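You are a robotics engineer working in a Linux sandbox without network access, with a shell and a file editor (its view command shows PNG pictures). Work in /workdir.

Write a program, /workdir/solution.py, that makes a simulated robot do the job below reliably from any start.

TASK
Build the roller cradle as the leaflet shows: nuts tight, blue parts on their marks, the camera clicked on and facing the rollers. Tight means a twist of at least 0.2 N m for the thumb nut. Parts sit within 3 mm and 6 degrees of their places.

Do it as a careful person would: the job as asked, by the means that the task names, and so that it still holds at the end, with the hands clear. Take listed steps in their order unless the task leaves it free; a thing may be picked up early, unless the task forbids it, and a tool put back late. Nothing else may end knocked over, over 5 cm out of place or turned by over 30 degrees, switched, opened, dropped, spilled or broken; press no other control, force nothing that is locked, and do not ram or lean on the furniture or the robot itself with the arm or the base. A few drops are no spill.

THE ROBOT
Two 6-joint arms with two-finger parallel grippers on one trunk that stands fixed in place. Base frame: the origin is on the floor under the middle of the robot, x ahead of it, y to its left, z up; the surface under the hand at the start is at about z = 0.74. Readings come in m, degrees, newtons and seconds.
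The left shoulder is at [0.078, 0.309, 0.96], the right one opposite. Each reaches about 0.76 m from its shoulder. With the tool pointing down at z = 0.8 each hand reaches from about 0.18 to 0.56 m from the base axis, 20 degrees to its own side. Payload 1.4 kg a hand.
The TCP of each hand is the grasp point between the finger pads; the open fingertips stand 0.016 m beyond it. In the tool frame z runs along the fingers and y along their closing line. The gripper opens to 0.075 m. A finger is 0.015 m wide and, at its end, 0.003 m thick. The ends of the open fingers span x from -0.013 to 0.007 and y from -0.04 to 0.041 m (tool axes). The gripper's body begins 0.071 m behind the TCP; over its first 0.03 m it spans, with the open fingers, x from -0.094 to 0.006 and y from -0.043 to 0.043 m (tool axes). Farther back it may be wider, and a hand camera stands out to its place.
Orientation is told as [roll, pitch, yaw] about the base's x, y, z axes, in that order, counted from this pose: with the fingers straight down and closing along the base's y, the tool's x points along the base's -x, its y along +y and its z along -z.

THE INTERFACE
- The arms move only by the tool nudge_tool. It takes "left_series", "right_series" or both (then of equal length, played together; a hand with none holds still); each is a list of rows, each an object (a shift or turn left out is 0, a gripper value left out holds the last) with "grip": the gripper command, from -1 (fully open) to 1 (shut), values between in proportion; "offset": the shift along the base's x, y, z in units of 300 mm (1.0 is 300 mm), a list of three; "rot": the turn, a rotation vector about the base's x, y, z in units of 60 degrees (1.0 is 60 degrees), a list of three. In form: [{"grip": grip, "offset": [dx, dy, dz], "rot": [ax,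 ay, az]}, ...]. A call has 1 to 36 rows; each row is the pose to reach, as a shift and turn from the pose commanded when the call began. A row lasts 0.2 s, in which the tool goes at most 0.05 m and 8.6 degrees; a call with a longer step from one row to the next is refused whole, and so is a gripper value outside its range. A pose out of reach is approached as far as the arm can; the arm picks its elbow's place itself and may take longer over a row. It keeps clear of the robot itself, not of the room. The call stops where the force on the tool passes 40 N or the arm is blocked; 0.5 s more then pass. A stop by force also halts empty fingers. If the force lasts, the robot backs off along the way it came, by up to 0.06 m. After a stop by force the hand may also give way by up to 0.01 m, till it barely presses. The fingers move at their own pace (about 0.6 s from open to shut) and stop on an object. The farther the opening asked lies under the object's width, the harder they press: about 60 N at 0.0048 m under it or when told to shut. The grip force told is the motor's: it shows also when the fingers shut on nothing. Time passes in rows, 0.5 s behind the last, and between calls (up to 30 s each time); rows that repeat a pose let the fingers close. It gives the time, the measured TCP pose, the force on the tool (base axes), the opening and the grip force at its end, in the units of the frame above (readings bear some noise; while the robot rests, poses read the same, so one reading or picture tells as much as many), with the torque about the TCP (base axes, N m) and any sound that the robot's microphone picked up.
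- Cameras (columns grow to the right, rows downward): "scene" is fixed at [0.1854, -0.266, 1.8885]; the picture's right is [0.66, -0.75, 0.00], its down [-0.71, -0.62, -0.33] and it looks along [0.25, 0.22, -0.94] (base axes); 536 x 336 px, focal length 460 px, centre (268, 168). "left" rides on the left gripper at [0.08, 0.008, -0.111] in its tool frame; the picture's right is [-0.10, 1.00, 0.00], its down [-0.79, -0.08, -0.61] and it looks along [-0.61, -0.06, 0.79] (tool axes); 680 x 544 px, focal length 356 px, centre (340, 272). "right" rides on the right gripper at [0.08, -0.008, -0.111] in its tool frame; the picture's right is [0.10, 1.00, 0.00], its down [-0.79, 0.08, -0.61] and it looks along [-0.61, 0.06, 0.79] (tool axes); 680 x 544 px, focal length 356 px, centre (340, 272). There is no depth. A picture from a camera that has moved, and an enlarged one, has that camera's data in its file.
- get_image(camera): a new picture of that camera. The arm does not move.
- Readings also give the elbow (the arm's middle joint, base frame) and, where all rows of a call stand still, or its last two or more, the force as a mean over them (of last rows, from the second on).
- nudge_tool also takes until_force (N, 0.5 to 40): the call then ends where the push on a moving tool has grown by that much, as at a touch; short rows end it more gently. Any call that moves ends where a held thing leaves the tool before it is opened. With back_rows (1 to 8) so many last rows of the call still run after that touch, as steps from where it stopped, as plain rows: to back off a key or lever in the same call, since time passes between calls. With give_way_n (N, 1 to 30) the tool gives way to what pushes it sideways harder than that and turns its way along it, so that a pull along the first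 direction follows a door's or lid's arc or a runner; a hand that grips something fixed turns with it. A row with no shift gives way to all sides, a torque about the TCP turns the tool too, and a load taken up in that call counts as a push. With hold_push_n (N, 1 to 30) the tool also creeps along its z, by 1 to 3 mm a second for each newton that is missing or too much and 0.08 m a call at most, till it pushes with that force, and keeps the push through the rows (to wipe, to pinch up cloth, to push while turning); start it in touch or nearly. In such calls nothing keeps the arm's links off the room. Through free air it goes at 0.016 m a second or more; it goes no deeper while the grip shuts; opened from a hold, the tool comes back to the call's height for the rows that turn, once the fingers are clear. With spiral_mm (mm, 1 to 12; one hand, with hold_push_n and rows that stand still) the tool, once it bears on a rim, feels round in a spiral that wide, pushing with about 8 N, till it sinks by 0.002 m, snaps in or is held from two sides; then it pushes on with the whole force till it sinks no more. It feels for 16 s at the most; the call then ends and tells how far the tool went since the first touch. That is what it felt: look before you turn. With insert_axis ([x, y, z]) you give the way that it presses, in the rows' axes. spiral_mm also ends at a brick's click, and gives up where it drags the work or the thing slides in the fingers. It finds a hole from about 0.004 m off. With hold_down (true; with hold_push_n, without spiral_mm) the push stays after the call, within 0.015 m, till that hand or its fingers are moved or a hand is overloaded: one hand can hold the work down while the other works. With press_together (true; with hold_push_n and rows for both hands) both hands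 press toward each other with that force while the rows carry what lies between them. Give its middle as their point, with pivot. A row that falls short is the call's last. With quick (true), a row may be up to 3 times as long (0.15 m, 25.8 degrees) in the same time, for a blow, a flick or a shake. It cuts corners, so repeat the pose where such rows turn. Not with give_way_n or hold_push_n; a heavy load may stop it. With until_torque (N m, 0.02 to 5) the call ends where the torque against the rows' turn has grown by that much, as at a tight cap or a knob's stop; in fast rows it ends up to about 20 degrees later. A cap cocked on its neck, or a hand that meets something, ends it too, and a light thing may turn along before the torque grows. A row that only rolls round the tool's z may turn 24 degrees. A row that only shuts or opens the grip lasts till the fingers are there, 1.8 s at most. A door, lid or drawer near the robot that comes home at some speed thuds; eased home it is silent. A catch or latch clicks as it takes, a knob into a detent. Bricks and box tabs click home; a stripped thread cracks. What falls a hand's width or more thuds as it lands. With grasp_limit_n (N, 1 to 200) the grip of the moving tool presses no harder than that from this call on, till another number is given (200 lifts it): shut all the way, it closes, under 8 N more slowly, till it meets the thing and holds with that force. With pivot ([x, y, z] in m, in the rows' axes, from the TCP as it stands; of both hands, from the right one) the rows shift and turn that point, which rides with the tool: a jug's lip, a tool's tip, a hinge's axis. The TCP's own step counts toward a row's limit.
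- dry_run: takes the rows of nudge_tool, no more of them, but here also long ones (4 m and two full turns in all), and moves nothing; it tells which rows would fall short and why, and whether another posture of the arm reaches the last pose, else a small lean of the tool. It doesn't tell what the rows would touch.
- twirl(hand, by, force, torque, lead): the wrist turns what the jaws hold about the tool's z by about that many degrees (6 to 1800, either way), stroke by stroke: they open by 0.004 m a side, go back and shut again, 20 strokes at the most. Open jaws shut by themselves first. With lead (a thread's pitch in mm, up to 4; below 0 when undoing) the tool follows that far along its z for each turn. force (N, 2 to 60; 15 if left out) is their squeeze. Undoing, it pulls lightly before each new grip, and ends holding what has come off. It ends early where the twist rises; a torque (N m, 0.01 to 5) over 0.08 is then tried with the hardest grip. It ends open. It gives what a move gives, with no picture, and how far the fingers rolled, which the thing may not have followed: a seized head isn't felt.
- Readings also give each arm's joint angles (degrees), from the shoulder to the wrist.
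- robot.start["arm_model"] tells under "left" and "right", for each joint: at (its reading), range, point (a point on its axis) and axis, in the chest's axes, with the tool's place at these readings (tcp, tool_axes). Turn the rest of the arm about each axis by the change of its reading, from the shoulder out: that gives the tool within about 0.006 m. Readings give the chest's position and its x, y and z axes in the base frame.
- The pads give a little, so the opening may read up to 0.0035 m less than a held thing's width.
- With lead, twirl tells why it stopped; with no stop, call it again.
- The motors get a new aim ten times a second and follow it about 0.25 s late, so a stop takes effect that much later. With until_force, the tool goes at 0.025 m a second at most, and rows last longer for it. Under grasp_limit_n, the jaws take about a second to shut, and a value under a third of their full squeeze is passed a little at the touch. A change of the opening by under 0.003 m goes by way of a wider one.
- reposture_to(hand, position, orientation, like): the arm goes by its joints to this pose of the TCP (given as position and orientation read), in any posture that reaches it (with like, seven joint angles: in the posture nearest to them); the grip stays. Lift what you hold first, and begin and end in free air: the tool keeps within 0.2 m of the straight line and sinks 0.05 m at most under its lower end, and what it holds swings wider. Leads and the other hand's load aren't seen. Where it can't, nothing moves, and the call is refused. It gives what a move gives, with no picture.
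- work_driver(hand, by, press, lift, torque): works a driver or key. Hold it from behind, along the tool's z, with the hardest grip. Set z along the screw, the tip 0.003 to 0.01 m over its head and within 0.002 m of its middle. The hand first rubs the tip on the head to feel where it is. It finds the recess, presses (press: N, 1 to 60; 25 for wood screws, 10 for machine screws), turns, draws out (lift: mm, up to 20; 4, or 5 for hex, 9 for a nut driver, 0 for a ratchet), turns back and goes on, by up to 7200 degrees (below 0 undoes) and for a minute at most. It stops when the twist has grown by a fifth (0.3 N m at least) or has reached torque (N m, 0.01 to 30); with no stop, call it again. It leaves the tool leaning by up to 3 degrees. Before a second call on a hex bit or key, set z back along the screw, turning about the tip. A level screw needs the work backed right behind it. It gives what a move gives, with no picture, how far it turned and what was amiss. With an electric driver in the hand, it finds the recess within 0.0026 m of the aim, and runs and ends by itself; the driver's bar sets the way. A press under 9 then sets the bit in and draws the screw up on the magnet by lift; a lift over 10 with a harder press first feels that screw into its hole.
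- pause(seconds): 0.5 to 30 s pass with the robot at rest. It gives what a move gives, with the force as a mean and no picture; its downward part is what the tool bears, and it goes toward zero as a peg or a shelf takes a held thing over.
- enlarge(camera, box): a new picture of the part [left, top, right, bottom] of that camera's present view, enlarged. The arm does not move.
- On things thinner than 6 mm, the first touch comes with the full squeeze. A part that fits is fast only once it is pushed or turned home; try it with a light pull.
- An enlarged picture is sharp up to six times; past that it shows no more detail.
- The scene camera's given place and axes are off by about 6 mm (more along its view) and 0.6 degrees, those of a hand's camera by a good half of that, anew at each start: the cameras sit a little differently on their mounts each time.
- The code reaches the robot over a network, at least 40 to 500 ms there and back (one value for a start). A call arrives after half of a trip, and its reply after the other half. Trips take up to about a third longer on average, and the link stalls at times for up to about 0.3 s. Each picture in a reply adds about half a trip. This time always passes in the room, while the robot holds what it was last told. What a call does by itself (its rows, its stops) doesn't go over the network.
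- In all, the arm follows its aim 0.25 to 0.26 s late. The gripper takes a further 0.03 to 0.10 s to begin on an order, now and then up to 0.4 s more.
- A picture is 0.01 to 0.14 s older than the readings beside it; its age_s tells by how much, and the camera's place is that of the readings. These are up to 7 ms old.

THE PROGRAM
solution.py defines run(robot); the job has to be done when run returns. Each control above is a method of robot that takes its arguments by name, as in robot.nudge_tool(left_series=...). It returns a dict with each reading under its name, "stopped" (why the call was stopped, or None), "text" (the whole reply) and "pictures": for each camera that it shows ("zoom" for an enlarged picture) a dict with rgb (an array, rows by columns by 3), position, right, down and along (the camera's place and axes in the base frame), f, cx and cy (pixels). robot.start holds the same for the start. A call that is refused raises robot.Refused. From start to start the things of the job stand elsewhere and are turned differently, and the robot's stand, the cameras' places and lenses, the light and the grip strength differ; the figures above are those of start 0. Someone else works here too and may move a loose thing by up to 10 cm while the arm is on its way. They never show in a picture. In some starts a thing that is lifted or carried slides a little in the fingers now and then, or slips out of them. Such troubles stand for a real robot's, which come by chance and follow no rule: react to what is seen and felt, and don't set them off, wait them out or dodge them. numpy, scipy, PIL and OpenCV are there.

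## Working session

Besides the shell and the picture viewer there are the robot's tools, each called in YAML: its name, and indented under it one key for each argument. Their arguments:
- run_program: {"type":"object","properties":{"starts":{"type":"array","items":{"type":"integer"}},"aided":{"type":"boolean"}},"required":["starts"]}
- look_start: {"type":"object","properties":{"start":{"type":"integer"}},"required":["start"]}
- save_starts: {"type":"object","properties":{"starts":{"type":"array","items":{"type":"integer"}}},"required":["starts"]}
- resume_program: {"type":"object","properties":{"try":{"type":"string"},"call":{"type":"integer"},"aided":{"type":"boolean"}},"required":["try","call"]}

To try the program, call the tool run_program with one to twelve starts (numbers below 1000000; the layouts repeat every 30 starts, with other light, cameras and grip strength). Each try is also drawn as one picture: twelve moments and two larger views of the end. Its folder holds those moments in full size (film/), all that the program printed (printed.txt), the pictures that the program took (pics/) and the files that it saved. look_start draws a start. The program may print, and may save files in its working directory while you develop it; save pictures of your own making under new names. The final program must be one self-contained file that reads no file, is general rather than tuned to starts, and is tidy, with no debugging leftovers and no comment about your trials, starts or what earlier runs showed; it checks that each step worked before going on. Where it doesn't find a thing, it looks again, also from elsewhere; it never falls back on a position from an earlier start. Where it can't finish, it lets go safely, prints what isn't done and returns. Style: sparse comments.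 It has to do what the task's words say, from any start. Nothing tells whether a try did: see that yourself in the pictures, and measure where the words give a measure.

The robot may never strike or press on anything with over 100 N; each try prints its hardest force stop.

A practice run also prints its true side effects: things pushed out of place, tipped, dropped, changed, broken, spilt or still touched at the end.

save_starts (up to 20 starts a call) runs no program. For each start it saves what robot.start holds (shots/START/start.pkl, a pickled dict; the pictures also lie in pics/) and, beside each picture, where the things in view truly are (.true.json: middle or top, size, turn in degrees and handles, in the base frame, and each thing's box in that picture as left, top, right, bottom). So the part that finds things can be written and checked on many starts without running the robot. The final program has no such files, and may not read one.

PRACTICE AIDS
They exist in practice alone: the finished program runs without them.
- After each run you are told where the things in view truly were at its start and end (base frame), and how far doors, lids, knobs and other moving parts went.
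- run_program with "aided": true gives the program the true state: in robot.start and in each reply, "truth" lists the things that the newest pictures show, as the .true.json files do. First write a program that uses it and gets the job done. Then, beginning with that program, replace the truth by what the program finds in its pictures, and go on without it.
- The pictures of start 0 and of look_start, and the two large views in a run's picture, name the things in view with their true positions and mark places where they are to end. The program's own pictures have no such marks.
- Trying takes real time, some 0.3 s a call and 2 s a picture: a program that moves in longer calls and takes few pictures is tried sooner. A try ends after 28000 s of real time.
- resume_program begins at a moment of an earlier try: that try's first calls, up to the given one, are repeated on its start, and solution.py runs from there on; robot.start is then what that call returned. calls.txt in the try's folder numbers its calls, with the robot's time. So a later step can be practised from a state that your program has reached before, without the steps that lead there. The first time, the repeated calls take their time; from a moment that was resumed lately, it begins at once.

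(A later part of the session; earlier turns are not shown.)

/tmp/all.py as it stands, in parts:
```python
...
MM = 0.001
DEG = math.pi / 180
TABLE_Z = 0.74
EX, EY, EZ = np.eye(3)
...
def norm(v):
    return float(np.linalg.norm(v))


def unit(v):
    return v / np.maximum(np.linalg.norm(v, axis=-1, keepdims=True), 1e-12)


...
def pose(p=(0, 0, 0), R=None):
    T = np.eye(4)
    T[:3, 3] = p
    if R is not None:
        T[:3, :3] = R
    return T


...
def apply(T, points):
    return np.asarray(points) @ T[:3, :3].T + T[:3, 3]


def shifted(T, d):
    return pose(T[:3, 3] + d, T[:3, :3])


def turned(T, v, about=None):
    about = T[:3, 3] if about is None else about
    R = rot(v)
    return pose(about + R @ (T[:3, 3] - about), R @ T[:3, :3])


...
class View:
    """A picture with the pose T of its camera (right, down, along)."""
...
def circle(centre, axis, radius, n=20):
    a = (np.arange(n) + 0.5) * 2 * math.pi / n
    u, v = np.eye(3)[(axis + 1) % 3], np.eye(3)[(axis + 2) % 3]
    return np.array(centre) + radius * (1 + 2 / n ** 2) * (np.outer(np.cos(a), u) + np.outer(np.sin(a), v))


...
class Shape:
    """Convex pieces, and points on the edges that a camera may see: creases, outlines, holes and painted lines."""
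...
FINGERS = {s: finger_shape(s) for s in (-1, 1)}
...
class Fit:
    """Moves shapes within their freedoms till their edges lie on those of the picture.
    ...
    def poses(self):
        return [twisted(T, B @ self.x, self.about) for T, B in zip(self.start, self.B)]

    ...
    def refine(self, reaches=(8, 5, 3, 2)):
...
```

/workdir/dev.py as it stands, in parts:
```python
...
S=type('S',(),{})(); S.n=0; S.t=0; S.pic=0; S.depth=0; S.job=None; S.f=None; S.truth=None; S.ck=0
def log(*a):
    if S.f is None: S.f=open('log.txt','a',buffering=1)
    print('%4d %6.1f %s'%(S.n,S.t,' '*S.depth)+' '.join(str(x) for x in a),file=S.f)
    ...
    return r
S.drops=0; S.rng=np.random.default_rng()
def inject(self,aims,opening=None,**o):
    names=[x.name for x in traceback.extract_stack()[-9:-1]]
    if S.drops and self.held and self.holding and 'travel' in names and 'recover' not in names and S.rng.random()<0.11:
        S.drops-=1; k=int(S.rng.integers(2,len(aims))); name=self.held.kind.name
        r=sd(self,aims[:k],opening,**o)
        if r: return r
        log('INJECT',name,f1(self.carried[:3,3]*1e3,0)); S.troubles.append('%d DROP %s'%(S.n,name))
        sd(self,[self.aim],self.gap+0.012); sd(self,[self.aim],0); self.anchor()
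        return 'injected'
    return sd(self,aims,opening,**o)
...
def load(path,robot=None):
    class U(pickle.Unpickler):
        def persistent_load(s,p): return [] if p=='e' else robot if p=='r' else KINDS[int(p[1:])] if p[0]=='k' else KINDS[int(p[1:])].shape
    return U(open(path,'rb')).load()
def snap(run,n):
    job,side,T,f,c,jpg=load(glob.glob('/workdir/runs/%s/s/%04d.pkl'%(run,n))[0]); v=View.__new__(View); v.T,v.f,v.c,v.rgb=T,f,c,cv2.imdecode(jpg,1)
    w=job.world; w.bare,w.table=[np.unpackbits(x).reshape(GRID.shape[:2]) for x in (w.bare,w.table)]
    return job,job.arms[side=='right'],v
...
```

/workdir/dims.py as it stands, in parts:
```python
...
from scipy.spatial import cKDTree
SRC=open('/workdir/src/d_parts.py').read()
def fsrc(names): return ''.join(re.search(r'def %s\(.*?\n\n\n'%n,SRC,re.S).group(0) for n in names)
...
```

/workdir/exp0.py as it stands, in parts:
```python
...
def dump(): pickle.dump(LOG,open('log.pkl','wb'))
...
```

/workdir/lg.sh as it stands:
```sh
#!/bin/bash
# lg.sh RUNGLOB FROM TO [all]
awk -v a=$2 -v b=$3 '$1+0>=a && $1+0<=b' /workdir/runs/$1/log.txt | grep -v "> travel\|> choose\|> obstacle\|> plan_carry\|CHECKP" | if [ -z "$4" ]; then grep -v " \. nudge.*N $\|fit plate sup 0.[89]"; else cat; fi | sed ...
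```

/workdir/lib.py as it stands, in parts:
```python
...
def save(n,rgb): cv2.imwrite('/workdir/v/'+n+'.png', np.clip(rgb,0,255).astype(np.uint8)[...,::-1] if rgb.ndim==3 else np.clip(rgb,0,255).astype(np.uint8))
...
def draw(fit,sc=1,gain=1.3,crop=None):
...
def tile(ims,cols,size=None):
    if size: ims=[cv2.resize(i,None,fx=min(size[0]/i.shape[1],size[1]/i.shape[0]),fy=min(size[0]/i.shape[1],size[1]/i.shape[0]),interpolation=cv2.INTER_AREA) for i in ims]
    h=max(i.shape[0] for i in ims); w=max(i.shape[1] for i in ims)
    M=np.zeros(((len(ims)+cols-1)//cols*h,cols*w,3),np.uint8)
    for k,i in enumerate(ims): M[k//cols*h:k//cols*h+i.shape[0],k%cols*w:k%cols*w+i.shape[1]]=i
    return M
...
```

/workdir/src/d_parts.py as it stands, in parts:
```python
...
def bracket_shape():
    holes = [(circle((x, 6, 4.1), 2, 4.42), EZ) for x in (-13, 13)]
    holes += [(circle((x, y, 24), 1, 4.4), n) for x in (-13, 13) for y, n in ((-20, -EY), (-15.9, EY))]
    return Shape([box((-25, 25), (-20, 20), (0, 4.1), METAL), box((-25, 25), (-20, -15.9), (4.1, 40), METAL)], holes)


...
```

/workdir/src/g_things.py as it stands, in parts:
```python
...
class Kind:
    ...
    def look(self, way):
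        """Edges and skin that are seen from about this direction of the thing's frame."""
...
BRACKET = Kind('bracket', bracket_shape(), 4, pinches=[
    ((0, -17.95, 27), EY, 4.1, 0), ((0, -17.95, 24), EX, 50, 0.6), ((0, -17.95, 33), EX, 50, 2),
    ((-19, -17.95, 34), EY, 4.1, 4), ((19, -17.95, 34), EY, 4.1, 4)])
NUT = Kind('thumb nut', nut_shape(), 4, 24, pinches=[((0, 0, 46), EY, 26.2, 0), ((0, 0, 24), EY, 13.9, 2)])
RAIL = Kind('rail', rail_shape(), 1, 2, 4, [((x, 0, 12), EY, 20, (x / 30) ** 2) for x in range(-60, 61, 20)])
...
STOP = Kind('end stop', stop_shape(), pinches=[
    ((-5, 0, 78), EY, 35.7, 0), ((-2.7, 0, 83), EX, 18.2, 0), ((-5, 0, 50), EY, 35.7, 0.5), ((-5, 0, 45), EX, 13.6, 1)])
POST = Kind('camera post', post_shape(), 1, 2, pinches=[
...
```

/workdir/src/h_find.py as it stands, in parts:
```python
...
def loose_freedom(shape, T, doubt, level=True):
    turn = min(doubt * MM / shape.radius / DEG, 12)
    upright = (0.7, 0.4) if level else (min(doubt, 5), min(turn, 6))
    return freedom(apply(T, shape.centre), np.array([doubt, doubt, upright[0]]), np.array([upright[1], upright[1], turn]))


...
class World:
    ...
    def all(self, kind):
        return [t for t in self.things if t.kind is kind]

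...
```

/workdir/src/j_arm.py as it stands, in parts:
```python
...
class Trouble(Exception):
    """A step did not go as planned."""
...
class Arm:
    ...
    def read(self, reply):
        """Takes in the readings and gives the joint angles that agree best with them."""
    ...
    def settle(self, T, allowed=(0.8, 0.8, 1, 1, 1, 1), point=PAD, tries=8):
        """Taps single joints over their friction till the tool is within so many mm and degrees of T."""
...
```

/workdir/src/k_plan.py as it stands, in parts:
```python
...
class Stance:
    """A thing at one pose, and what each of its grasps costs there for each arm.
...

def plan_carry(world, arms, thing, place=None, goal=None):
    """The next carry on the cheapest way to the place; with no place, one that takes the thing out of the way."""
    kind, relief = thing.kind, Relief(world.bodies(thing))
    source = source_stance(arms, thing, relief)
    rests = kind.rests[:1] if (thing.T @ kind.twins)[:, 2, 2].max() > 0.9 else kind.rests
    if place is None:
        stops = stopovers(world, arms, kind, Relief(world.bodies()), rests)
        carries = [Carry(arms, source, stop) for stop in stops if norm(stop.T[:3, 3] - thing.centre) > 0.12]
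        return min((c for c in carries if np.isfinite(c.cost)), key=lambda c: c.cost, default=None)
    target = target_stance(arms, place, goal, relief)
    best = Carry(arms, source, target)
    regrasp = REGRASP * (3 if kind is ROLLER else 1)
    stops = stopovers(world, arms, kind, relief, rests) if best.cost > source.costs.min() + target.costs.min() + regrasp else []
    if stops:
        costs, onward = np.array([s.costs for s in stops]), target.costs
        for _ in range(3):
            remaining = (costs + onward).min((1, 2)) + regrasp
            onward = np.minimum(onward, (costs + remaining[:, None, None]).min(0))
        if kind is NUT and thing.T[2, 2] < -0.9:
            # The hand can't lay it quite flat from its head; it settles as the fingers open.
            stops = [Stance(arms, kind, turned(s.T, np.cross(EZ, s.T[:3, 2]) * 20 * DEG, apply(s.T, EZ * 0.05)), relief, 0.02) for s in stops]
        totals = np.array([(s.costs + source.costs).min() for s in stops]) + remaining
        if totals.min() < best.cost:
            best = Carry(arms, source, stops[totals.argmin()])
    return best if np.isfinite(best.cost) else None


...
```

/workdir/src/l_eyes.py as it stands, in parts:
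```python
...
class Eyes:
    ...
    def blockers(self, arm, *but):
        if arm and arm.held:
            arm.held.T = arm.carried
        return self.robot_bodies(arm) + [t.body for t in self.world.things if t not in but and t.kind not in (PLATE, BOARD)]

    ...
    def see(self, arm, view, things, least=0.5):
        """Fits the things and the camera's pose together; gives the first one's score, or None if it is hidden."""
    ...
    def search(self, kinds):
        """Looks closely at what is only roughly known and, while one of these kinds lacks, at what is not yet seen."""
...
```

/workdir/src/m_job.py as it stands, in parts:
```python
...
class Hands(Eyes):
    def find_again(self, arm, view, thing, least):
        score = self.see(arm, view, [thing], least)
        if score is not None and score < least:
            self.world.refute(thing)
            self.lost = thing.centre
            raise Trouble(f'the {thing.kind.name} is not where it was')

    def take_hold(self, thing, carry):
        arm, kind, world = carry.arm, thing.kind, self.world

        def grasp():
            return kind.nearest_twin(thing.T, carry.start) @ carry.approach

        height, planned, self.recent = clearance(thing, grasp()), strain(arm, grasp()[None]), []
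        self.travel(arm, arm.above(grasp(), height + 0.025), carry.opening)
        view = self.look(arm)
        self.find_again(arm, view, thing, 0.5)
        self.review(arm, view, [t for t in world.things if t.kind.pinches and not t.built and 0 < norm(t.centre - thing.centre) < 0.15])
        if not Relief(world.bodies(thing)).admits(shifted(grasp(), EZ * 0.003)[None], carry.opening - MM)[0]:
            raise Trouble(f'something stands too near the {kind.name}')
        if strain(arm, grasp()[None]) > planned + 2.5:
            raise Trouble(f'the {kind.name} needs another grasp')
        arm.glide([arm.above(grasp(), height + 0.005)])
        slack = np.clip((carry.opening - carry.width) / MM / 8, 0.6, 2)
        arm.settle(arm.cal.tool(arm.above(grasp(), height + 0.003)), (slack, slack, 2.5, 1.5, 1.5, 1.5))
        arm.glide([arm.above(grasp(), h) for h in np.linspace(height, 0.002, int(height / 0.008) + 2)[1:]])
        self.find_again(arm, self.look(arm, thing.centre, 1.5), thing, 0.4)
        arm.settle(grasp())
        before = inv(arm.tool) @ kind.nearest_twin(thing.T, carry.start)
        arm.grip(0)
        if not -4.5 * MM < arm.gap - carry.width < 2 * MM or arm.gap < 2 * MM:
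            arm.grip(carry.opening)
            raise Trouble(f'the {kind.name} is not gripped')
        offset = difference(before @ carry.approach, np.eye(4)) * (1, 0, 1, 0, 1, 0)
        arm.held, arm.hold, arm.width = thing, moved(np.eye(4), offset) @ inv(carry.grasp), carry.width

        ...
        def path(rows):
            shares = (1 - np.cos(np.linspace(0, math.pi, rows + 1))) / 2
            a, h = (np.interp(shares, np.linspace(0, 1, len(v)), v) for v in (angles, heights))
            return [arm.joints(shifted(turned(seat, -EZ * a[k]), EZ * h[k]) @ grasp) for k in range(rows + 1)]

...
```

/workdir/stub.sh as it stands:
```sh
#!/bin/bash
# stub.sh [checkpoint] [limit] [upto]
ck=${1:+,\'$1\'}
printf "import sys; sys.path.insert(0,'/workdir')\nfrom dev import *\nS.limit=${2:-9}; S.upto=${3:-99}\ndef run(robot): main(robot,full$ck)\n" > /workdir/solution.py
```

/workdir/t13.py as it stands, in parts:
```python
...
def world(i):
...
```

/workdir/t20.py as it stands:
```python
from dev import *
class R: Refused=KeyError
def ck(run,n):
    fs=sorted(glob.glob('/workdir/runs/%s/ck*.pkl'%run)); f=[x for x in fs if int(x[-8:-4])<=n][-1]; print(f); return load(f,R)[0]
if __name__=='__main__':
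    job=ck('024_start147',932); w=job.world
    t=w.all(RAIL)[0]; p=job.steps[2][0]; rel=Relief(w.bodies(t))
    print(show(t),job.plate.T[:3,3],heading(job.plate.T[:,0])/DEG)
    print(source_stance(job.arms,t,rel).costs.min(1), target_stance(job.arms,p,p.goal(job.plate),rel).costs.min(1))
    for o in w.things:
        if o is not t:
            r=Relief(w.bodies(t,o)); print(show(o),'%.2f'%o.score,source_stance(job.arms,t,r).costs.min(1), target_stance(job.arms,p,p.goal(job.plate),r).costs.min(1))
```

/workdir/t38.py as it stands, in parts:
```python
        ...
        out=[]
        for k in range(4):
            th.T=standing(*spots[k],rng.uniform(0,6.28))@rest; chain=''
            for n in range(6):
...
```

```bash
cd /workdir; cat > t39.py <<'E'
from t20 import *
import lib,re
S.f=open('/dev/null','w'); lib.best_fit=_bf if '_bf' in globals() else __import__('dev')._bf
SWAP=pose(np.array([0,-20,20])*MM,[[-1,0,0],[0,0,1],[0,1,0]])
for run in sys.argv[1:]:
    L=open('/workdir/runs/%s/log.txt'%run).read().split('\n'); out=[]
    for i,l in enumerate(L):
        m=re.search(r'> pick <bracket \[(.*?)\]',l)
        if not m: continue
        p=np.array(m[1].split(),float)*MM
        ns=[]
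        for k in L[i:i+80]:
            if 'fit bracket' in k and int(k[:4]) not in ns: ns.append(int(k[:4]))
        o=''
        for n in ns[:2]:
            job,arm,v=snap(run,n)
            if arm.held: continue
            job.see(arm,v,[job.plate])
            t=min(job.world.all(BRACKET),key=lambda t:norm(t.centre-p))
            s=job.see(arm,v,[t]); bl=job.blockers(arm,t)
            r=[Fit(v,[(t.shape,T)],[(loose_freedom(t.shape,T,1.5,False),[0])],bl).refine((3,2,2,1)).support[0] for T in (t.T,t.T@SWAP)]
            o+=' %.2f/%+.2f'%(r[0],r[0]-r[1])
        out.append('%d:%s'%(ns[0] if ns else 0,o))
    print(run,' |'.join(out),flush=True)
E
mkdir -p /tmp/w; cd /tmp/w; python3 /workdir/t39.py $(cd /workdir/runs; ls -d 030_* 028_*)
```

```text
028_start151 56: 0.63/-0.09 0.70/-0.04 |110: 0.70/-0.12 0.72/-0.14 |151: 0.77/-0.11 0.67/-0.16 |171: 0.79/+0.18 0.63/+0.09 |201: 0.74/+0.04 0.71/+0.15
028_start169 50: 0.61/-0.11 0.66/-0.20 |102: 0.78/+0.12 0.68/+0.15 |181: 0.81/+0.09 0.69/+0.16 |213: 0.82/+0.23 0.71/+0.16
028_start170 57: 0.68/+0.12 0.59/+0.08 |98: 0.75/-0.10 0.75/-0.17 |136: 0.81/+0.22 0.69/+0.15 |169: 0.71/+0.13 0.64/+0.12
028_start171 72: 0.65/-0.01 0.80/+0.16 |108: 0.76/-0.15 0.62/-0.15 |150: 0.55/-0.05 0.61/-0.01 |210: 0.69/+0.02 0.65/-0.04
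028_start172 49: 0.61/-0.00 0.73/+0.13 |79: 0.74/+0.04 0.78/+0.18 |113: 0.77/+0.04 0.68/+0.01 |169: 0.74/+0.03 0.68/+0.15
028_start173 55: 0.00/-0.00 0.83/+0.12 |60: 0.83/+0.12 0.65/+0.10 |96: 0.76/+0.04 0.75/+0.14 |131: 0.88/+0.20 0.67/+0.15 |169: 0.74/-0.00 0.69/+0.16
028_start175 52: 0.01/+0.00 0.71/+0.12 |57: 0.71/+0.12 0.64/+0.18 |109: 0.85/+0.13 0.71/+0.15 |164: 0.77/+0.23 0.71/+0.15 |195: 0.88/+0.24 0.68/+0.15
028_start176 49: 0.83/+0.11 0.69/+0.09 |78: 0.70/+0.06 0.67/+0.09 |134: 0.80/+0.18 0.57/+0.04 |161: 0.72/+0.04 0.55/+0.13
028_start177 88: 0.02/-0.00 |115: 0.62/+0.03 0.69/+0.08 |166: 0.65/+0.06 0.57/+0.05 |211: 0.60/-0.01 |241: 0.71/+0.04 0.66/+0.12 |273: 0.62/+0.04 0.63/+0.03
028_start178 55: 0.76/+0.13 0.71/+0.16 |84: 0.75/+0.14 0.77/+0.16 |113: 0.79/+0.21 0.74/+0.18 |159: 0.82/+0.19 0.81/+0.22 |162: 0.81/+0.22 0.54/+0.01
028_start179 81: 0.75/+0.14 0.70/+0.13 |120: 0.75/+0.14 0.65/+0.09 |153: 0.80/+0.08 0.70/+0.18 |186: 0.71/+0.05 0.65/+0.10
028_start192 53: 0.67/+0.08 0.62/+0.05 |74: 0.78/-0.06 0.67/-0.15 |116: 0.75/-0.09 0.66/-0.16 |149: 0.72/+0.03 0.64/+0.10 |190: 0.74/+0.10 0.71/+0.12
030_start180 47: 0.89/-0.07 0.82/-0.06 |90: 0.69/+0.10 0.72/+0.04 |182: 0.53/-0.16 0.67/-0.26 |550: 0.69/+0.03 0.65/-0.28
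030_start182 56: 0.67/+0.11 0.63/+0.06 |141: 0.76/-0.08 0.69/-0.16 |209: 0.74/-0.04 0.69/-0.16 |261: 0.63/-0.14 0.56/-0.12 |378: 0.59/-0.04 0.56/-0.13 |491: 0.63/-0.15 0.53/-0.15 |594: 0.63/-0.15 0.54/-0.16 |697: 0.61/-0.04 0.58/-0.14 |801: 0.54/-0.12 0.67/+0.04 |849: 0.81/+0.05 0.63/+0.13 |891: 0.72/-0.14 0.52/-0.16 |1003: 0.75/-0.05 0.56/-0.16 |1118: 0.77/-0.03 0.52/-0.18 |1223: 0.73/-0.06 0.53/-0.19 |1339: 0.76/-0.05 0.54/-0.16 |1438: 0.76/-0.05 0.54/-0.17 |1542: 0.75/-0.05 0.56/-0.16
030_start183 50: 0.61/-0.09 0.60/-0.21 |89: 0.02/+0.00 0.62/+0.05 |94: 0.71/+0.09 0.71/+0.14 |129: 0.72/+0.02 0.68/+0.19 |172: 0.72/-0.02 0.65/+0.15
030_start184 65: 0.80/+0.13 0.78/+0.14 |94: 0.67/+0.08 0.70/+0.17 |135: 0.70/+0.12 0.62/+0.04 |165: 0.75/+0.07 0.69/+0.19
030_start185 48: 0.73/+0.14 0.77/+0.18 |73: 0.73/+0.13 0.70/+0.20 |117: 0.84/+0.19 0.67/+0.13 |171: 0.69/+0.09 0.67/+0.05
030_start186 62: 0.83/+0.13 0.73/+0.16 |90: 0.77/+0.12 0.66/+0.12 |129: 0.72/+0.13 0.66/+0.11 |163: 0.77/+0.16 0.60/+0.11
030_start187 47: 0.76/-0.10 0.63/-0.18 |70: 0.75/+0.12 0.69/+0.13 |106: 0.00/+0.00 0.78/-0.02 |111: 0.78/-0.02 0.77/-0.14 |152: 0.67/+0.14 0.64/+0.06 |194: 0.73/+0.04 0.62/+0.05 |213: 0.72/-0.05 0.74/+0.03 |237: 0.78/+0.06 0.68/+0.13 |266: 0.59/-0.29 0.64/-0.25 |286: 0.66/-0.17 0.52/-0.12 |426: 0.65/+0.12 0.53/-0.10 |549: 0.66/+0.13 0.51/-0.11 |636: 0.66/+0.12 0.50/-0.16
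030_start188 53: 0.72/-0.11 0.74/-0.11 |95: 0.67/+0.09 0.55/+0.05 |140: 0.76/+0.06 0.65/+0.13 |172: 0.73/+0.01 0.69/+0.19
030_start189 71: 0.87/-0.03 0.73/-0.10 |106: 0.79/+0.11 0.70/+0.14 |138: 0.73/+0.12 0.70/+0.18 |177: 0.77/+0.13 0.75/+0.15
030_start190 43: 0.76/+0.13 0.71/+0.15 |82: 0.76/+0.11 0.65/+0.08 |112: 0.68/+0.12 0.65/+0.09 |141: 0.83/+0.19 0.67/+0.13
030_start191 47: 0.74/-0.14 0.69/-0.20 |98: 0.77/-0.16 0.72/-0.20 |131: 0.66/-0.00 0.63/+0.15 |171: 0.00/+0.00 0.75/+0.19 |176: 0.75/+0.19 0.62/+0.12
030_start193 44: 0.72/+0.11 0.75/+0.15 |63: 0.72/+0.12 0.71/+0.16 |98: 0.83/+0.13 0.76/+0.14 |129: 0.83/+0.19 0.64/+0.12 |168: 0.70/+0.14 0.83/+0.17
```

```bash
cd /workdir; cat > t40.py <<'E'
from t20 import *
import lib,re,dev
S.f=open('/dev/null','w'); lib.best_fit=dev._bf
SWAP=pose(np.array([0,-20,20])*MM,[[-1,0,0],[0,0,1],[0,1,0]])
def picks(run):
    L=open('/workdir/runs/%s/log.txt'%run).read().split('\n')
    for i,l in enumerate(L):
        m=re.search(r'> pick <bracket \[(.*?)\]',l)
        if not m: continue
        p=np.array(m[1].split(),float)*MM; ns=[]
        for k in L[i+1:i+80]:
            if '> pick' in k: break
            if 'fit bracket' in k and int(k[:4]) not in ns: ns.append(int(k[:4]))
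        yield p,ns[:2]
def case(run,p,n):
    job,arm,v=snap(run,n)
    job.see(arm,v,[job.plate])
    t=min(job.world.all(BRACKET),key=lambda t:norm(t.centre-p))
    s=job.see(arm,v,[t]); return job,arm,v,t,s
if __name__=='__main__':
    ims=[]
    for a in sys.argv[1:]:
        run,n=a.split(':')
        p,ns=next(x for x in picks(run) if x[1] and x[1][0]==int(n))
        job,arm,v,t,s=case(run,p,ns[-1]); bl=job.blockers(arm,t)
        for T in (t.T,t.T@SWAP):
            ims.append(draw(Fit(v,[(t.shape,T)],[(loose_freedom(t.shape,T,1.5,False),[0])],bl).refine((3,2,2,1)),2,1.2,0))
    save('a',tile(ims,4,(380,330)))
E
cd /tmp/w; python3 /workdir/t40.py 028_start151:110 028_start169:50 028_start169:181 030_start182:261 030_start187:266 030_start187:426
```

```text
(no output)
```

View /workdir/v/a.png

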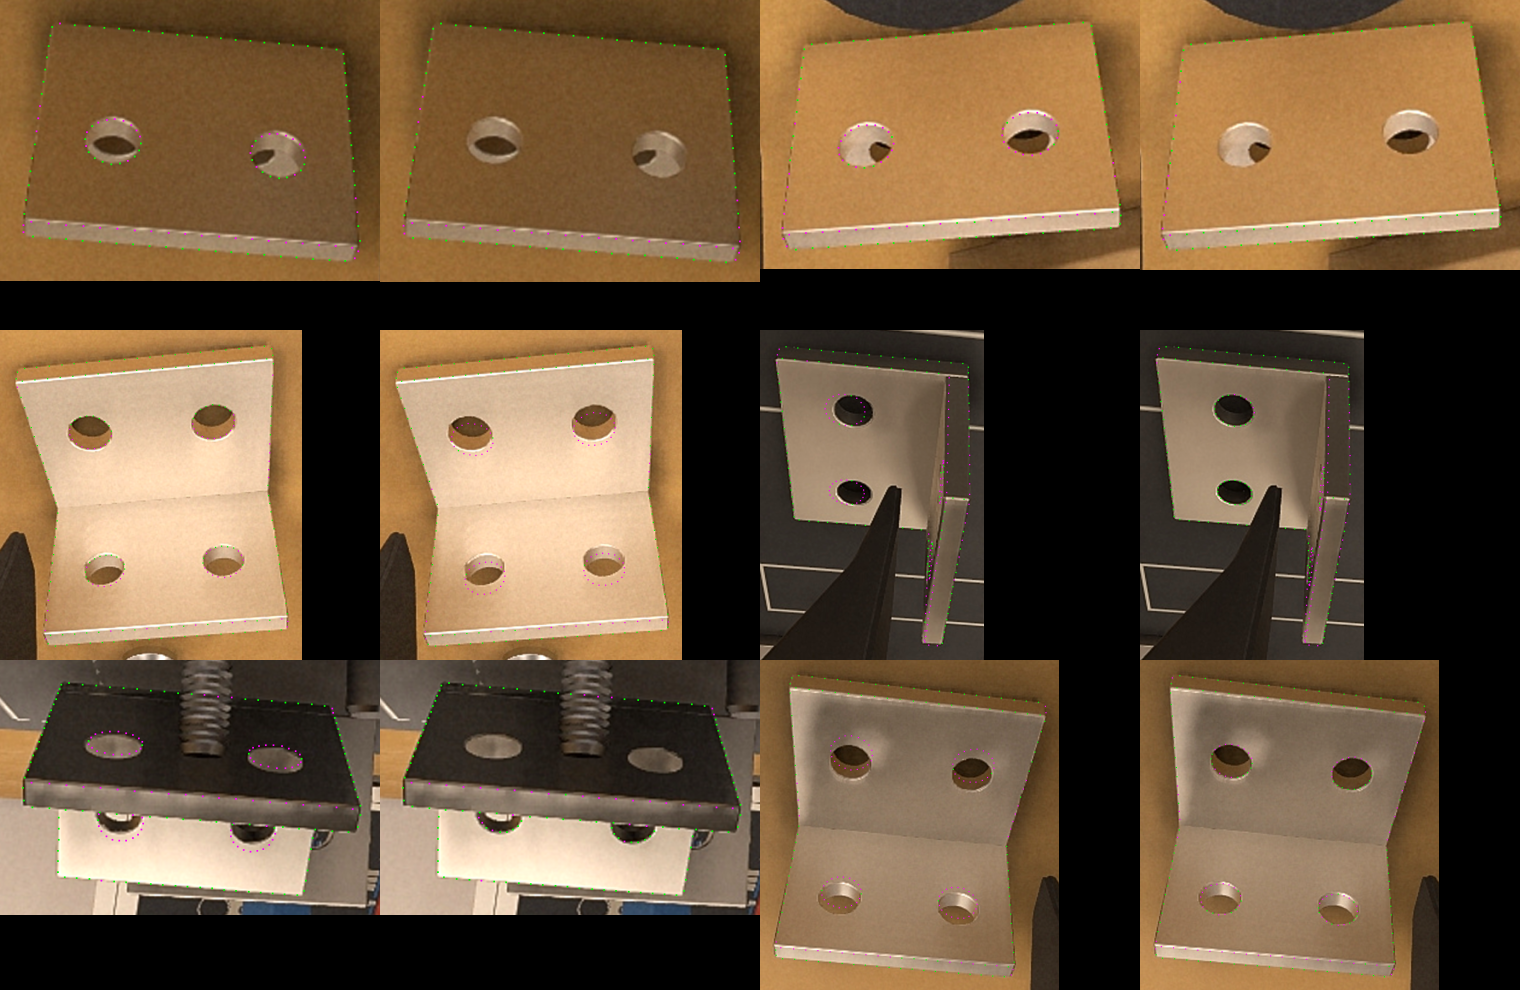

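```bash
cd /workdir; cat > t41.py <<'E'
from t40 import *
cases=[]
for run in sorted(os.path.basename(r) for r in glob.glob('/workdir/runs/028_*')+glob.glob('/workdir/runs/030_*')+glob.glob('/workdir/runs/027_*')):
    for p,ns in picks(run):
        for k,n in enumerate(ns):
            try: job,arm,v,t,s=case(run,p,n)
            except Exception as e: continue
            if arm.held or not s or s<0.5: continue
            for a in ('tones','colours'): v.__dict__.pop(a,None)
            cases.append((run,ns[0],k,v,t.T,job.blockers(arm,t)))
class P(pickle.Pickler):
    pass
pickle.dump([(r,n,k,v.__dict__,T,[b for b in bl if b[0] in FINGERS.values()]) for r,n,k,v,T,bl in cases],open('/tmp/w/br.pkl','wb')); print(len(cases))
E
cat > t42.py <<'E'
from t40 import *
C=pickle.load(open('/tmp/w/br.pkl','rb'))
def shape(zu,yf,r=4.4):
    holes = [(circle((x, yf, z), 2, r), n) for x in (-13, 13) for z,n in ((0,-EZ),(4.1,EZ))]
    holes += [(circle((x, y, zu), 1, r), n) for x in (-13, 13) for y, n in ((-20, -EY), (-15.9, EY))]
    return Shape(BRACKET.shape.solids, holes)
plain=Shape(BRACKET.shape.solids)
if __name__=='__main__':
  ds=np.arange(-2,2.1,.5); shapes=[shape(24+d,6+d) for d in ds]; acc={}
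  for run,n,k,d,T,bl in C:
    if run[:3]=='030' or k==0: continue
    v=View.__new__(View); v.__dict__=dict(d)
    T=Fit(v,[(plain,T)],[(loose_freedom(plain,T,1.5,False),[0])],bl).refine((3,2,2,2)).poses()[0]
    for j,s in enumerate(shapes):
        f=Fit(v,[(s,T)],[(loose_freedom(s,T,0.01,False),[0])],bl).refine((2,))
        h=s.kind[f.index]==Shape.HOLE
        for name,nn in (('out',-EY),('in',EY),('foot',EZ)):
            m=h&(s.n1[f.index]@nn>.9)
            if m.sum()>20: acc.setdefault(name,[[] for _ in ds])[j].append(f.last[3][m].mean())
  print(ds)
  for k,a in acc.items(): print(k,len(a[0]),f1([np.mean(x) for x in a],2))
E
cd /tmp/w; time python3 /workdir/t41.py; python3 /workdir/t42.py
```

```text
351
[-2.  -1.5 -1.  -0.5  0.   0.5  1.   1.5  2. ]
out 36 [0.26 0.29 0.39 0.53 0.48 0.34 0.27 0.27 0.26]
foot 87 [0.22 0.28 0.36 0.63 0.78 0.46 0.27 0.20 0.17]
in 68 [0.34 0.36 0.47 0.59 0.54 0.41 0.34 0.34 0.33]
real	0m29.495s
user	0m27.011s
sys	0m1.546s
```

```bash
cd /workdir; cat > t43.py <<'E'
from t42 import *
s=shape(23.7,5.9,4.5); R={}
for run,n,k,d,T,bl in C:
    v=View.__new__(View); v.__dict__=dict(d)
    r=[Fit(v,[(s,P)],[(loose_freedom(s,P,1.5,False),[0])],bl).refine((3,2,2)).support[0] for P in (T,T@SWAP)]
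    R.setdefault(run,{}).setdefault(n,[]).append(r[0]-r[1])
for run,d in R.items(): print(run[:4]+run[-3:],' '.join('%d:'%n+'/'.join('%+.0f'%(100*x) for x in v) for n,v in d.items()))
E
cd /tmp/w; python3 /workdir/t43.py
```

```text
027_150 50:+21/+15 105:+9/+13 131:+12 177:+9/+8 197:+9/+10 250:+21/+14 273:+21/+31
027_152 56:+12/+10 102:+12/+13 137:+25/+31 171:+4/+12
027_154 46:+13/+16 73:+12/+14 105:+10/+10 153:+10/+32
027_157 54:+19/+27 88:+12/+14 117:+9/+11 152:+24/+30
027_159 72:+9/+15 102:+3/+14 136:+1/+32 182:+1/+16
027_161 48:+18/+23 179:+18/+21 222:+9/+12 257:+26/+21
027_162 82:+11/+12 114:+19/+18 158:+11/+10 194:+7/+17 228:+1/+6 252:+8/+14
027_163 51:+12/+15 70:+11/+15 116:+12/+15 150:+25/+31 183:+22/+29
027_164 58:+11/+13 95:+10/+13 153:+23/+31 185:+17/+15
027_165 59:+15/+26 92:+10/+12 144:+4/+11 190:+10/+17
027_167 79:+18/+26 114:+9/+15 143:+24/+33 190:+3/+15
027_168 51:+11/+13 86:+16/+26 138:+10/+14 180:+12/+6 199:-4/+31
028_151 56:+14/+20 110:+14/+24 151:+17/+25 171:+25/+25 201:+2/+15
028_169 50:+13/+26 102:+11/+15 181:+25/+33 213:+24/+33
028_170 57:+12/+12 98:+18/+26 136:+24/+34 169:+16/+14
028_171 72:+3/+15 108:+11/+23 150:+0/+9 210:+9/+8
028_172 49:+3/+14 79:+9/+16 113:+9/+11 169:+1/+30
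028_173 60:+13/+13 96:+6/+13 131:+26/+32 169:+5/+28
028_175 57:+12/+15 109:+12/+15 164:+24/+30 195:+27/+21
028_176 49:+11/+13 78:+10/+12 134:+23/+25 161:+20/+29
028_177 115:+9/+9 166:+11/+10 211:+6 241:+22/+32 273:+9/+12
028_178 55:+12/+15 84:+12/+15 113:+26/+34 159:+16 162:+14/+16
028_179 81:+13/+13 120:+12/+10 153:+23/+32 186:+9/+12
028_192 53:+11/+11 74:+17/+26 116:+16/+22 149:-2/+26 190:+23/+33
030_180 47:+20/+19 90:+9/+8 182:+6/-23 550:+9/-22
030_182 56:+11/+10 141:+15/+25 209:+17/+26 261:-10/-9 378:-4/-12 491:-11/-12 594:-12/-13 697:-5/-10 801:+4/+11 849:+25/+30 891:+18/-34 1003:+20/-31 1118:+20/-33 1223:+21/-32 1339:+21/-30 1438:+20/-30 1542:+20/-30
030_183 50:+16/+17 94:+9/+16 129:-0/+28 172:-2/+32
030_184 65:+12/+14 94:+11/+16 135:+10/+13 165:+19/+29
030_185 48:+12/+20 73:+10/+17 117:+26/+32 171:+11/+13
030_186 62:+12/+14 90:+12/+14 129:+25/+31 163:+23/+30
030_187 47:+21/+11 70:+11/+16 111:+14/+19 152:+12/+13 194:+6/+5 213:+3/+10 237:+26/+32 266:-11/-26 286:-19/-29 426:+18/-29 549:+17/-31 636:+17/-31
030_188 53:+16/+19 95:+13/+8 140:+1/+31 172:+7/+31
030_189 71:+14/+10 106:+12/+14 138:+11/+28 177:+13/+17
030_190 43:+12/+15 82:+10/+12 112:+9/+12 141:+26/+32
030_191 47:+16/+25 98:+17/+20 131:+18/+28 176:+24/+28
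030_193 44:+11/+15 63:+11/+15 98:+12/+15 129:+25/+30 168:+13/+15
```

```bash
cd /workdir; ./edit <<'E'
sub('src/d_parts.py','''    holes = [(circle((x, 6, 4.1), 2, 4.42), EZ) for x in (-13, 13)]
    holes += [(circle((x, y, 24), 1, 4.4), n) for x in (-13, 13) for y, n in ((-20, -EY), (-15.9, EY))]
''','''    holes = [(circle((x, 5.95, z), 2, 4.45), n) for x in (-13, 13) for z, n in ((0, -EZ), (4.1, EZ))]
    holes += [(circle((x, y, 23.7), 1, 4.45), n) for x in (-13, 13) for y, n in ((-20, -EY), (-15.9, EY))]
''')
sub('src/g_things.py','''    ((-19, -17.95, 34), EY, 4.1, 4), ((19, -17.95, 34), EY, 4.1, 4)])
''','''    ((-19, -17.95, 34), EY, 4.1, 4), ((19, -17.95, 34), EY, 4.1, 4), ((0, 7, 2.05), EZ, 4.1, 0)])
OTHER_LEG = pose((0, -20 * MM, 20 * MM), [-EX, EZ, EY])
''')
sub('src/k_plan.py','''        if kind is NUT and thing.T[2, 2] < -0.9:
            # The hand can't lay it quite flat from its head; it settles as the fingers open.
            stops = [Stance(arms, kind, turned(s.T, np.cross(EZ, s.T[:3, 2]) * 20 * DEG, apply(s.T, EZ * 0.05)), relief, 0.02) for s in stops]
''','''        if upright < -0.5:
            stops = [Stance(arms, kind, short_of(s.T, thing), relief, 0.02) for s in stops]
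''','''    rests = kind.rests[:1] if (thing.T @ kind.twins)[:, 2, 2].max() > 0.9 else kind.rests
''','''    upright = (thing.T @ kind.twins)[:, 2, 2].max()
    rests = kind.rests[:1] if upright > 0.9 else kind.rests
''','''def plan_carry(''','''def short_of(T, thing):
    """The hand can't turn an upside-down thing all the way to pose T; from here it settles as the fingers open."""
    T = turned(T, unit(np.cross(T[:3, :3] @ thing.T[2, :3], EZ)) * 20 * DEG, apply(T, thing.shape.centre))
    return shifted(T, EZ * (TABLE_Z - apply(T, thing.shape.corners)[:, 2].min()))


def plan_carry(''')
sub('src/m_job.py','''        self.find_again(arm, self.look(arm, thing.centre, 1.5), thing, 0.4)
        arm.settle(grasp())
''','''        view = self.look(arm, thing.centre, 1.5)
        self.find_again(arm, view, thing, 0.4)
        if kind is BRACKET:
            self.tell_legs(arm, view, thing)
        arm.settle(grasp())
''','''    def take_hold(self, thing, carry):''','''    def tell_legs(self, arm, view, bracket):
        """A bracket's legs differ only in where their holes are."""
        shape, blockers = bracket.shape, self.blockers(arm, bracket)
        this, other = (Fit(view, [(shape, T)], [(loose_freedom(shape, T, 1.5, False), [0])], blockers).refine((3, 2, 2))
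                       for T in (bracket.T, bracket.T @ OTHER_LEG))
        if other.support[0] > this.support[0] + 0.05:
            bracket.T = other.poses()[0]
            raise Trouble('the bracket lies the other way round')

    def take_hold(self, thing, carry):''')
E
cd /tmp/w; (time timeout 550 python3 /workdir/t38.py bracket > /tmp/w/a.txt 2>&1 &) ; timeout 550 python3 /workdir/t38.py "thumb nut" roller; cat /tmp/w/a.txt
```

```text
thumb nut 0 [0.00 0.00 1.00] ['G(0)', 'G(0)', '0(0)G(0)', 'G(0)']
thumb nut 1 [0.22 0.97 0.09] ['0(3)G(0)', '0(3)G(0)', '1(1)0(3)G(0)', '1(1)0(3)G(0)']
thumb nut 2 [0.00 0.00 -1.00] ['1(6)0(3)G(0)', '1(6)0(3)G(0)', '1(6)0(3)G(0)', '1(6)0(3)G(0)']
roller 0 [0.00 0.00 1.00] ['G(0)', 'G(3)', 'G(0)', 'G(0)']
roller 1 [0.87 0.25 0.43] ['0(1)G(0)', '0(2)G(0)', '0(1)G(0)', '0(1)G(0)']
roller 2 [1.00 0.00 0.00] ['0(5)G(0)', '0(5)G(0)', '0(5)G(0)', '0(5)G(0)']
bracket 0 [0.00 0.00 1.00] ['0(0)G(0)', 'G(0)', '0(0)G(0)', '0(0)G(0)']
bracket 1 [0.00 1.00 0.00] ['2(4)G(4)', '1(0)2(3)G(4)', '3(3)0(4)G(0)', '2(3)G(5)']
bracket 2 [1.00 0.00 0.00] ['2(0)0(3)G(0)', '2(0)G(4)', 'G(5)', '2(0)G(4)']
bracket 3 [-1.00 0.00 0.00] ['0(3)G(0)', '0(3)G(1)', '0(3)G(1)', '0(3)G(1)']
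bracket 4 [0.00 -0.71 -0.71] ['X', 'X', 'X', 'X']
real	7m43.754s
user	7m37.645s
sys	0m0.226s
```

```bash
cd /workdir; ./edit <<'E'
sub('src/k_plan.py','''    T = turned(T, unit(np.cross(T[:3, :3] @ thing.T[2, :3], EZ)) * 20 * DEG, apply(T, thing.shape.centre))
''','''    up = T[:3, :3] @ thing.T[2, :3]
    T = turned(T, unit(np.cross(up, EZ)) * (45 if up[2] < -0.5 else 20) * DEG, apply(T, thing.shape.centre))
''')
sub('t38.py','''        out=[]
        for k in range(4):''','''        out=[]
        if kind is BRACKET and ri<4 or ri==0: continue
        for k in range(2):''')
E
cd /tmp/w; (timeout 570 python3 /workdir/t38.py bracket saddle "camera post" > /tmp/w/a.txt 2>&1 &) ; timeout 570 python3 /workdir/t38.py "end stop" camera; cat /tmp/w/a.txt
```

```text
end stop 1 [-0.66 0.74 -0.10] ['X', 'X']
end stop 2 [-0.66 -0.74 -0.10] ['X', 'X']
end stop 3 [-1.00 -0.02 -0.08] ['G(7)', 'G(7)']
end stop 4 [1.00 0.00 0.00] ['X', 'X']
end stop 5 [0.00 1.00 0.00] ['0(4)G(0)', '5(0)0(3)G(0)']
end stop 6 [0.00 -1.00 0.00] ['6(0)G(4)', '6(0)G(4)']
end stop 7 [0.00 0.00 -1.00] ['3(2)G(6)', '3(2)G(6)']
camera 1 [-0.85 -0.50 0.16] ['X', 'X']
camera 2 [-0.85 0.50 0.16] ['X', 'X']
camera 3 [1.00 0.00 0.00] ['G(4)', '5(1)G(1)']
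camera 4 [0.71 0.00 -0.71] ['5(2)G(1)', '3(0)G(4)']
bracket 4 [0.00 -0.71 -0.71] ['0(6)G(0)', 'X']
saddle 1 [0.00 0.85 0.53] ['G(3)', 'G(3)']
saddle 2 [-1.00 0.00 0.00] ['0(8)G(1)', '0(8)G(1)']
saddle 3 [0.00 0.00 -1.00] ['4(4)1(0)G(3)', '4(3)1(0)G(3)']
saddle 4 [0.00 -1.00 0.00] ['G(6)', 'G(6)']
camera post 1 [-1.00 0.00 0.00] ['G(7)', '1(0)G(5)']
camera post 2 [0.00 0.00 -1.00] ['3(2)G(6)', '3(2)G(6)']
```

```bash
cd /workdir; grep -H "TROUBLE" runs/02[2-9]*/log.txt runs/030*/log.txt | sed 's/log.txt://; s/runs\///; s/  */ /g' | grep -v injected | grep -E "slipped|not seen in|badly|leaves|left the" | cut -c1-150; echo; grep -h "TROUBLE" runs/02[78]*/log.txt | sed 's/.*TROUBLE//' | cut -c1-50| sort | uniq -c | sort -rn
```

```text
024_start132/ 211 371.4 TROUBLE stopped in row 15 (right hand): the held thing left the tool; the commanded pose is now the measured one
027_start150/1083 1954.4 TROUBLE the roller sits badly in the fingers
027_start152/ 849 1524.9 TROUBLE the roller sits badly in the fingers
027_start164/ 821 1583.0 TROUBLE the roller sits badly in the fingers
027_start165/ 895 1659.0 TROUBLE the roller sits badly in the fingers
027_start165/ 921 1706.9 TROUBLE the roller sits badly in the fingers
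027_start165/ 975 1789.7 TROUBLE the roller sits badly in the fingers
027_start165/1038 1883.5 TROUBLE the roller sits badly in the fingers
028_start151/ 607 1409.8 TROUBLE stopped in row 6 (left hand): the held thing left the tool; the commanded pose is now the measured one
030_start185/ 329 516.5 TROUBLE the thumb nut has slipped
030_start185/ 331 518.1 TROUBLE stopped in row 1 (left hand): the held thing left the tool; the commanded pose is now the measured one

     11  the thumb nut is not where it was
      7  the roller sits badly in the fingers
      7  the bracket is not where it was
      5  no loose camera post is found
      4  no grasp reaches the camera
      3  the roller is not in its place
      3  no grasp reaches the camera post
      1  the roller does not go in
      1  the bracket needs another grasp
      1  stopped in row 9 (left hand): the force on the to
      1  stopped in row 6 (left hand): the held thing left
      1  stopped in row 3 (right hand): the force on the t
      1  out of reach
      1  no loose camera is found
      1  no grasp reaches the thumb nut
      1  no grasp reaches the bracket
```

```bash
cd /workdir; W=150 ./lg.sh 024_start132 203 212 all | tail -22; echo; W=150 ./lg.sh 028_start151 600 608 all | tail -22; echo; W=150 ./lg.sh 030_start185 324 340 all | head -40
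```

```text
 203 357.6 . nudge r 2 [532.0 -183.9 770.0] F [-2 0 0] Tz 0.02 gap 65.8 0N 
 204 358.7 . repos r 0 [531.6 -183.9 769.9] F [1 -1 0] Tz 0.03 gap 65.8 0N 
 205 360.0 . nudge r 2 [530.0 -185.7 770.3] F [-3 1 -1] Tz -0.01 gap 65.8 0N 
 206 361.3 . nudge r 2 [531.4 -185.4 772.2] F [-2 -1 -0] Tz 0.01 gap 65.8 0N 
 207 362.6 . nudge r 2 [534.0 -184.7 773.9] F [3 1 -0] Tz 0.02 gap 65.8 0N 
 207 362.6 settle 8 [-0.3 0.5 -2.9 -0.4 -0.3 0.1] -> [-1.0 -0.8 -0.5 -0.0 0.3 0.0] 
 208 364.4 . nudge r 1 [533.9 -184.7 773.7] F [3 0 0] Tz 0.02 gap 49.0 51N 
 209 366.6 . nudge r 6 [532.6 -184.9 807.6] F [-3 -1 0] Tz -0.02 gap 49.0 51N 
 210 366.6 fit plate sup 0.96 seen 144 d [-0.3 0.5 -0.2 -0.0 -0.0 0.1] x2 5
 210 366.6 fit bracket sup 0.77 seen 158 d [-0.5 0.3 0.0 -0.9 0.4 -0.2] x2 1
 210 366.6 > seat right <at bracket [95 -30]>
 211 371.4 . nudge r 19 [521.2 -46.1 896.9] F [1 1 0] Tz 0.00 gap 0.0 39N STOP stopped in row 15 (right hand): the held thing left the tool; the comma
 211 371.4 TROUBLE stopped in row 15 (right hand): the held thing left the tool; the commanded pose is now the measured one
 211 371.4 PRINT Trying again: stopped in row 15 (right hand): the held thing left the tool; the commanded pose is now the measured one.
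 211 371.4 > recover
 212 373.7 . nudge r 7 [519.7 -48.0 957.1] F [-5 -2 -1] Tz -0.01 gap 0.0 40N 
 212 373.7 > inspect
 212 373.7 > scan_at

 600 1400.2 . nudge l 2 [396.2 315.5 797.4] F [1 -0 -2] Tz -0.04 gap 41.7 0N 
 601 1401.5 . nudge l 2 [399.0 316.0 802.8] F [-0 -0 1] Tz -0.03 gap 41.7 0N 
 601 1401.5 settle 2 [2.2 -1.4 -0.9 -0.0 -0.3 -0.2] -> [-0.0 0.3 -2.4 0.1 0.3 -0.0] 
 602 1403.3 . nudge l 5 [396.8 316.1 780.9] F [-0 -1 -0] Tz -0.01 gap 41.7 0N 
 603 1403.3 fit nut sup 0.87 seen 74 d [-0.5 0.6 -0.1 0.8 -0.8 0.0] x2 6
 604 1405.3 . nudge l 3 [398.4 315.9 779.7] F [-1 0 0] Tz -0.01 gap 41.7 0N 
 604 1405.3 settle 1 [1.4 0.3 -1.0 0.5 -0.8 -0.0] -> [-0.1 0.2 0.1 0.4 -0.4 -0.1] 
 605 1406.5 . nudge l 1 [399.6 315.3 780.2] F [1 1 -1] Tz -0.04 gap 25.2 52N 
 606 1408.8 . nudge l 6 [399.4 316.7 820.3] F [-0 -0 -0] Tz -0.01 gap 0.0 38N STOP stopped in row 6 (left hand): the held thing left the tool; the com
 607 1409.8 . repos l 0 [399.2 315.9 820.3] F [-2 0 -1] Tz -0.01 gap 0.0 38N 
 607 1409.8 TROUBLE stopped in row 6 (left hand): the held thing left the tool; the commanded pose is now the measured one
 607 1409.8 PRINT Trying again: stopped in row 6 (left hand): the held thing left the tool; the commanded pose is now the measured one.
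 607 1409.8 > recover
 608 1412.0 . nudge l 7 [399.2 316.9 869.5] F [1 -1 -0] Tz 0.04 gap 0.0 38N 
 608 1412.0 > inspect
 608 1412.0 > hunt
 608 1412.0 > scan_at 0.26

 324 511.6 . nudge l 2 [567.9 401.6 797.1] F [-1 0 -1] Tz 0.04 gap 42.1 0N 
 325 512.7 . nudge l 2 [571.0 401.7 800.2] F [3 0 -0] Tz 0.02 gap 42.1 0N 
 326 513.7 . nudge l 2 [569.8 401.4 798.4] F [-2 -1 -0] Tz -0.01 gap 42.1 0N 
 326 513.7 settle 7 [-0.7 -1.1 -5.4 0.2 0.2 -0.0] -> [0.1 -0.2 0.0 0.2 -0.1 -0.0] 
 327 514.7 . nudge l 1 [569.3 401.5 798.4] F [-2 1 1] Tz -0.01 gap 25.5 58N 
 328 516.5 . nudge l 6 [567.3 402.4 834.6] F [2 -1 -1] Tz 0.00 gap 0.0 44N 
 329 516.5 TROUBLE the thumb nut has slipped
 329 516.5 PRINT Trying again: the thumb nut has slipped.
 329 516.5 > recover
 330 517.4 . nudge l 7 [567.0 402.0 834.3] F [0 0 -0] Tz 0.03 gap 0.0 44N STOP stopped in row 1 (left hand): the held thing left the tool; the command
 331 518.1 . repos l 0 [567.0 401.9 834.4] F [1 -0 1] Tz -0.04 gap 0.0 44N 
 331 518.1 TROUBLE stopped in row 1 (left hand): the held thing left the tool; the commanded pose is now the measured one
 331 518.1 PRINT Trying again: stopped in row 1 (left hand): the held thing left the tool; the commanded pose is now the measured one.
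 331 518.1 > recover
 332 520.1 . nudge l 7 [566.6 401.9 879.9] F [1 -0 0] Tz -0.01 gap 0.0 44N 
 332 520.1 > inspect
 332 520.1 > hunt
 332 520.1 > scan_at 0.26
 333 522.5 . nudge l 8 [526.3 381.5 882.7] F [4 0 0] Tz -0.01 gap 75.0 0N 
 334 522.5 > scan_at 0.26
 335 525.0 . nudge l 7 [528.8 472.7 883.2] F [5 0 1] Tz -0.04 gap 75.0 0N 
 336 525.0 fit nut sup 0.91 seen 60 d [0.3 0.8 -0.0 0.5 0.1 0.5] x2 1
 336 525.0 > advance <at thumb nut [108 36]>
 336 525.0 < choose <thumb nut [448 290 766]> 
 336 525.0 < plan_carry <carry left 3.8 w26 o42 lean 30 to [427 -94 756]> 
 336 525.0 > pick <thumb nut [448 290 766]> <carry left 3.8 w26 o42 lean 30 to [427 -94 756]>
 337 534.0 . nudge l 14 [457.1 272.2 834.0] F [1 1 0] Tz -0.01 gap 42.0 0N 
 338 534.0 fit nut sup 0.86 seen 67 d [-0.8 0.9 -0.3 0.0 0.1 0.9] x2 0
 339 535.5 . nudge l 3 [453.8 272.5 812.2] F [2 -0 -0] Tz -0.05 gap 42.0 0N 
 339 535.5 settle 0 [1.3 -0.8 -1.5 -0.1 -0.5 -0.1] -> [1.3 -0.8 -1.5 -0.1 -0.5 -0.1] 
 340 536.9 . nudge l 4 [453.6 273.5 798.6] F [-2 1 -1] Tz -0.01 gap 42.0 0N 
```

```bash
cd /workdir; ./edit <<'E'
sub('src/g_things.py','''((-5, 0, 50), EY, 35.7, 0.5), ((-5, 0, 45), EX, 13.6, 1)])''','''((-5, 0, 50), EY, 35.7, 0.5), ((-5, 0, 45), EX, 13.6, 1),
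    ((-1, 0, 88), EY, 35.7, 4)])''')
sub('dev.py','''    if S.drops and self.held and self.holding and 'travel' in names and 'recover' not in names and S.rng.random()<0.11:''','''    if S.drops and self.held and self.holding and ('travel' in names or 'pick' in names) and len(aims)>3 and 'recover' not in names and S.rng.random()<S.p.get(self.held.kind.name,0):''','''S.drops=0;''','''S.drops=0; S.p={};''')
E
./stub.sh "" 12 4; sed -i "s/^S.limit/S.drops=3; S.p={'bracket':.4}; S.limit/" solution.py; cat solution.py; rm -rf runs/02[0-6]_*/s runs/01*/s runs/0[012]*/pics; du -sh runs
```

```text
import sys; sys.path.insert(0,'/workdir')
from dev import *
S.drops=3; S.p={'bracket':.4}; S.limit=12; S.upto=4
def run(robot): main(robot,full)
15G	runs
```

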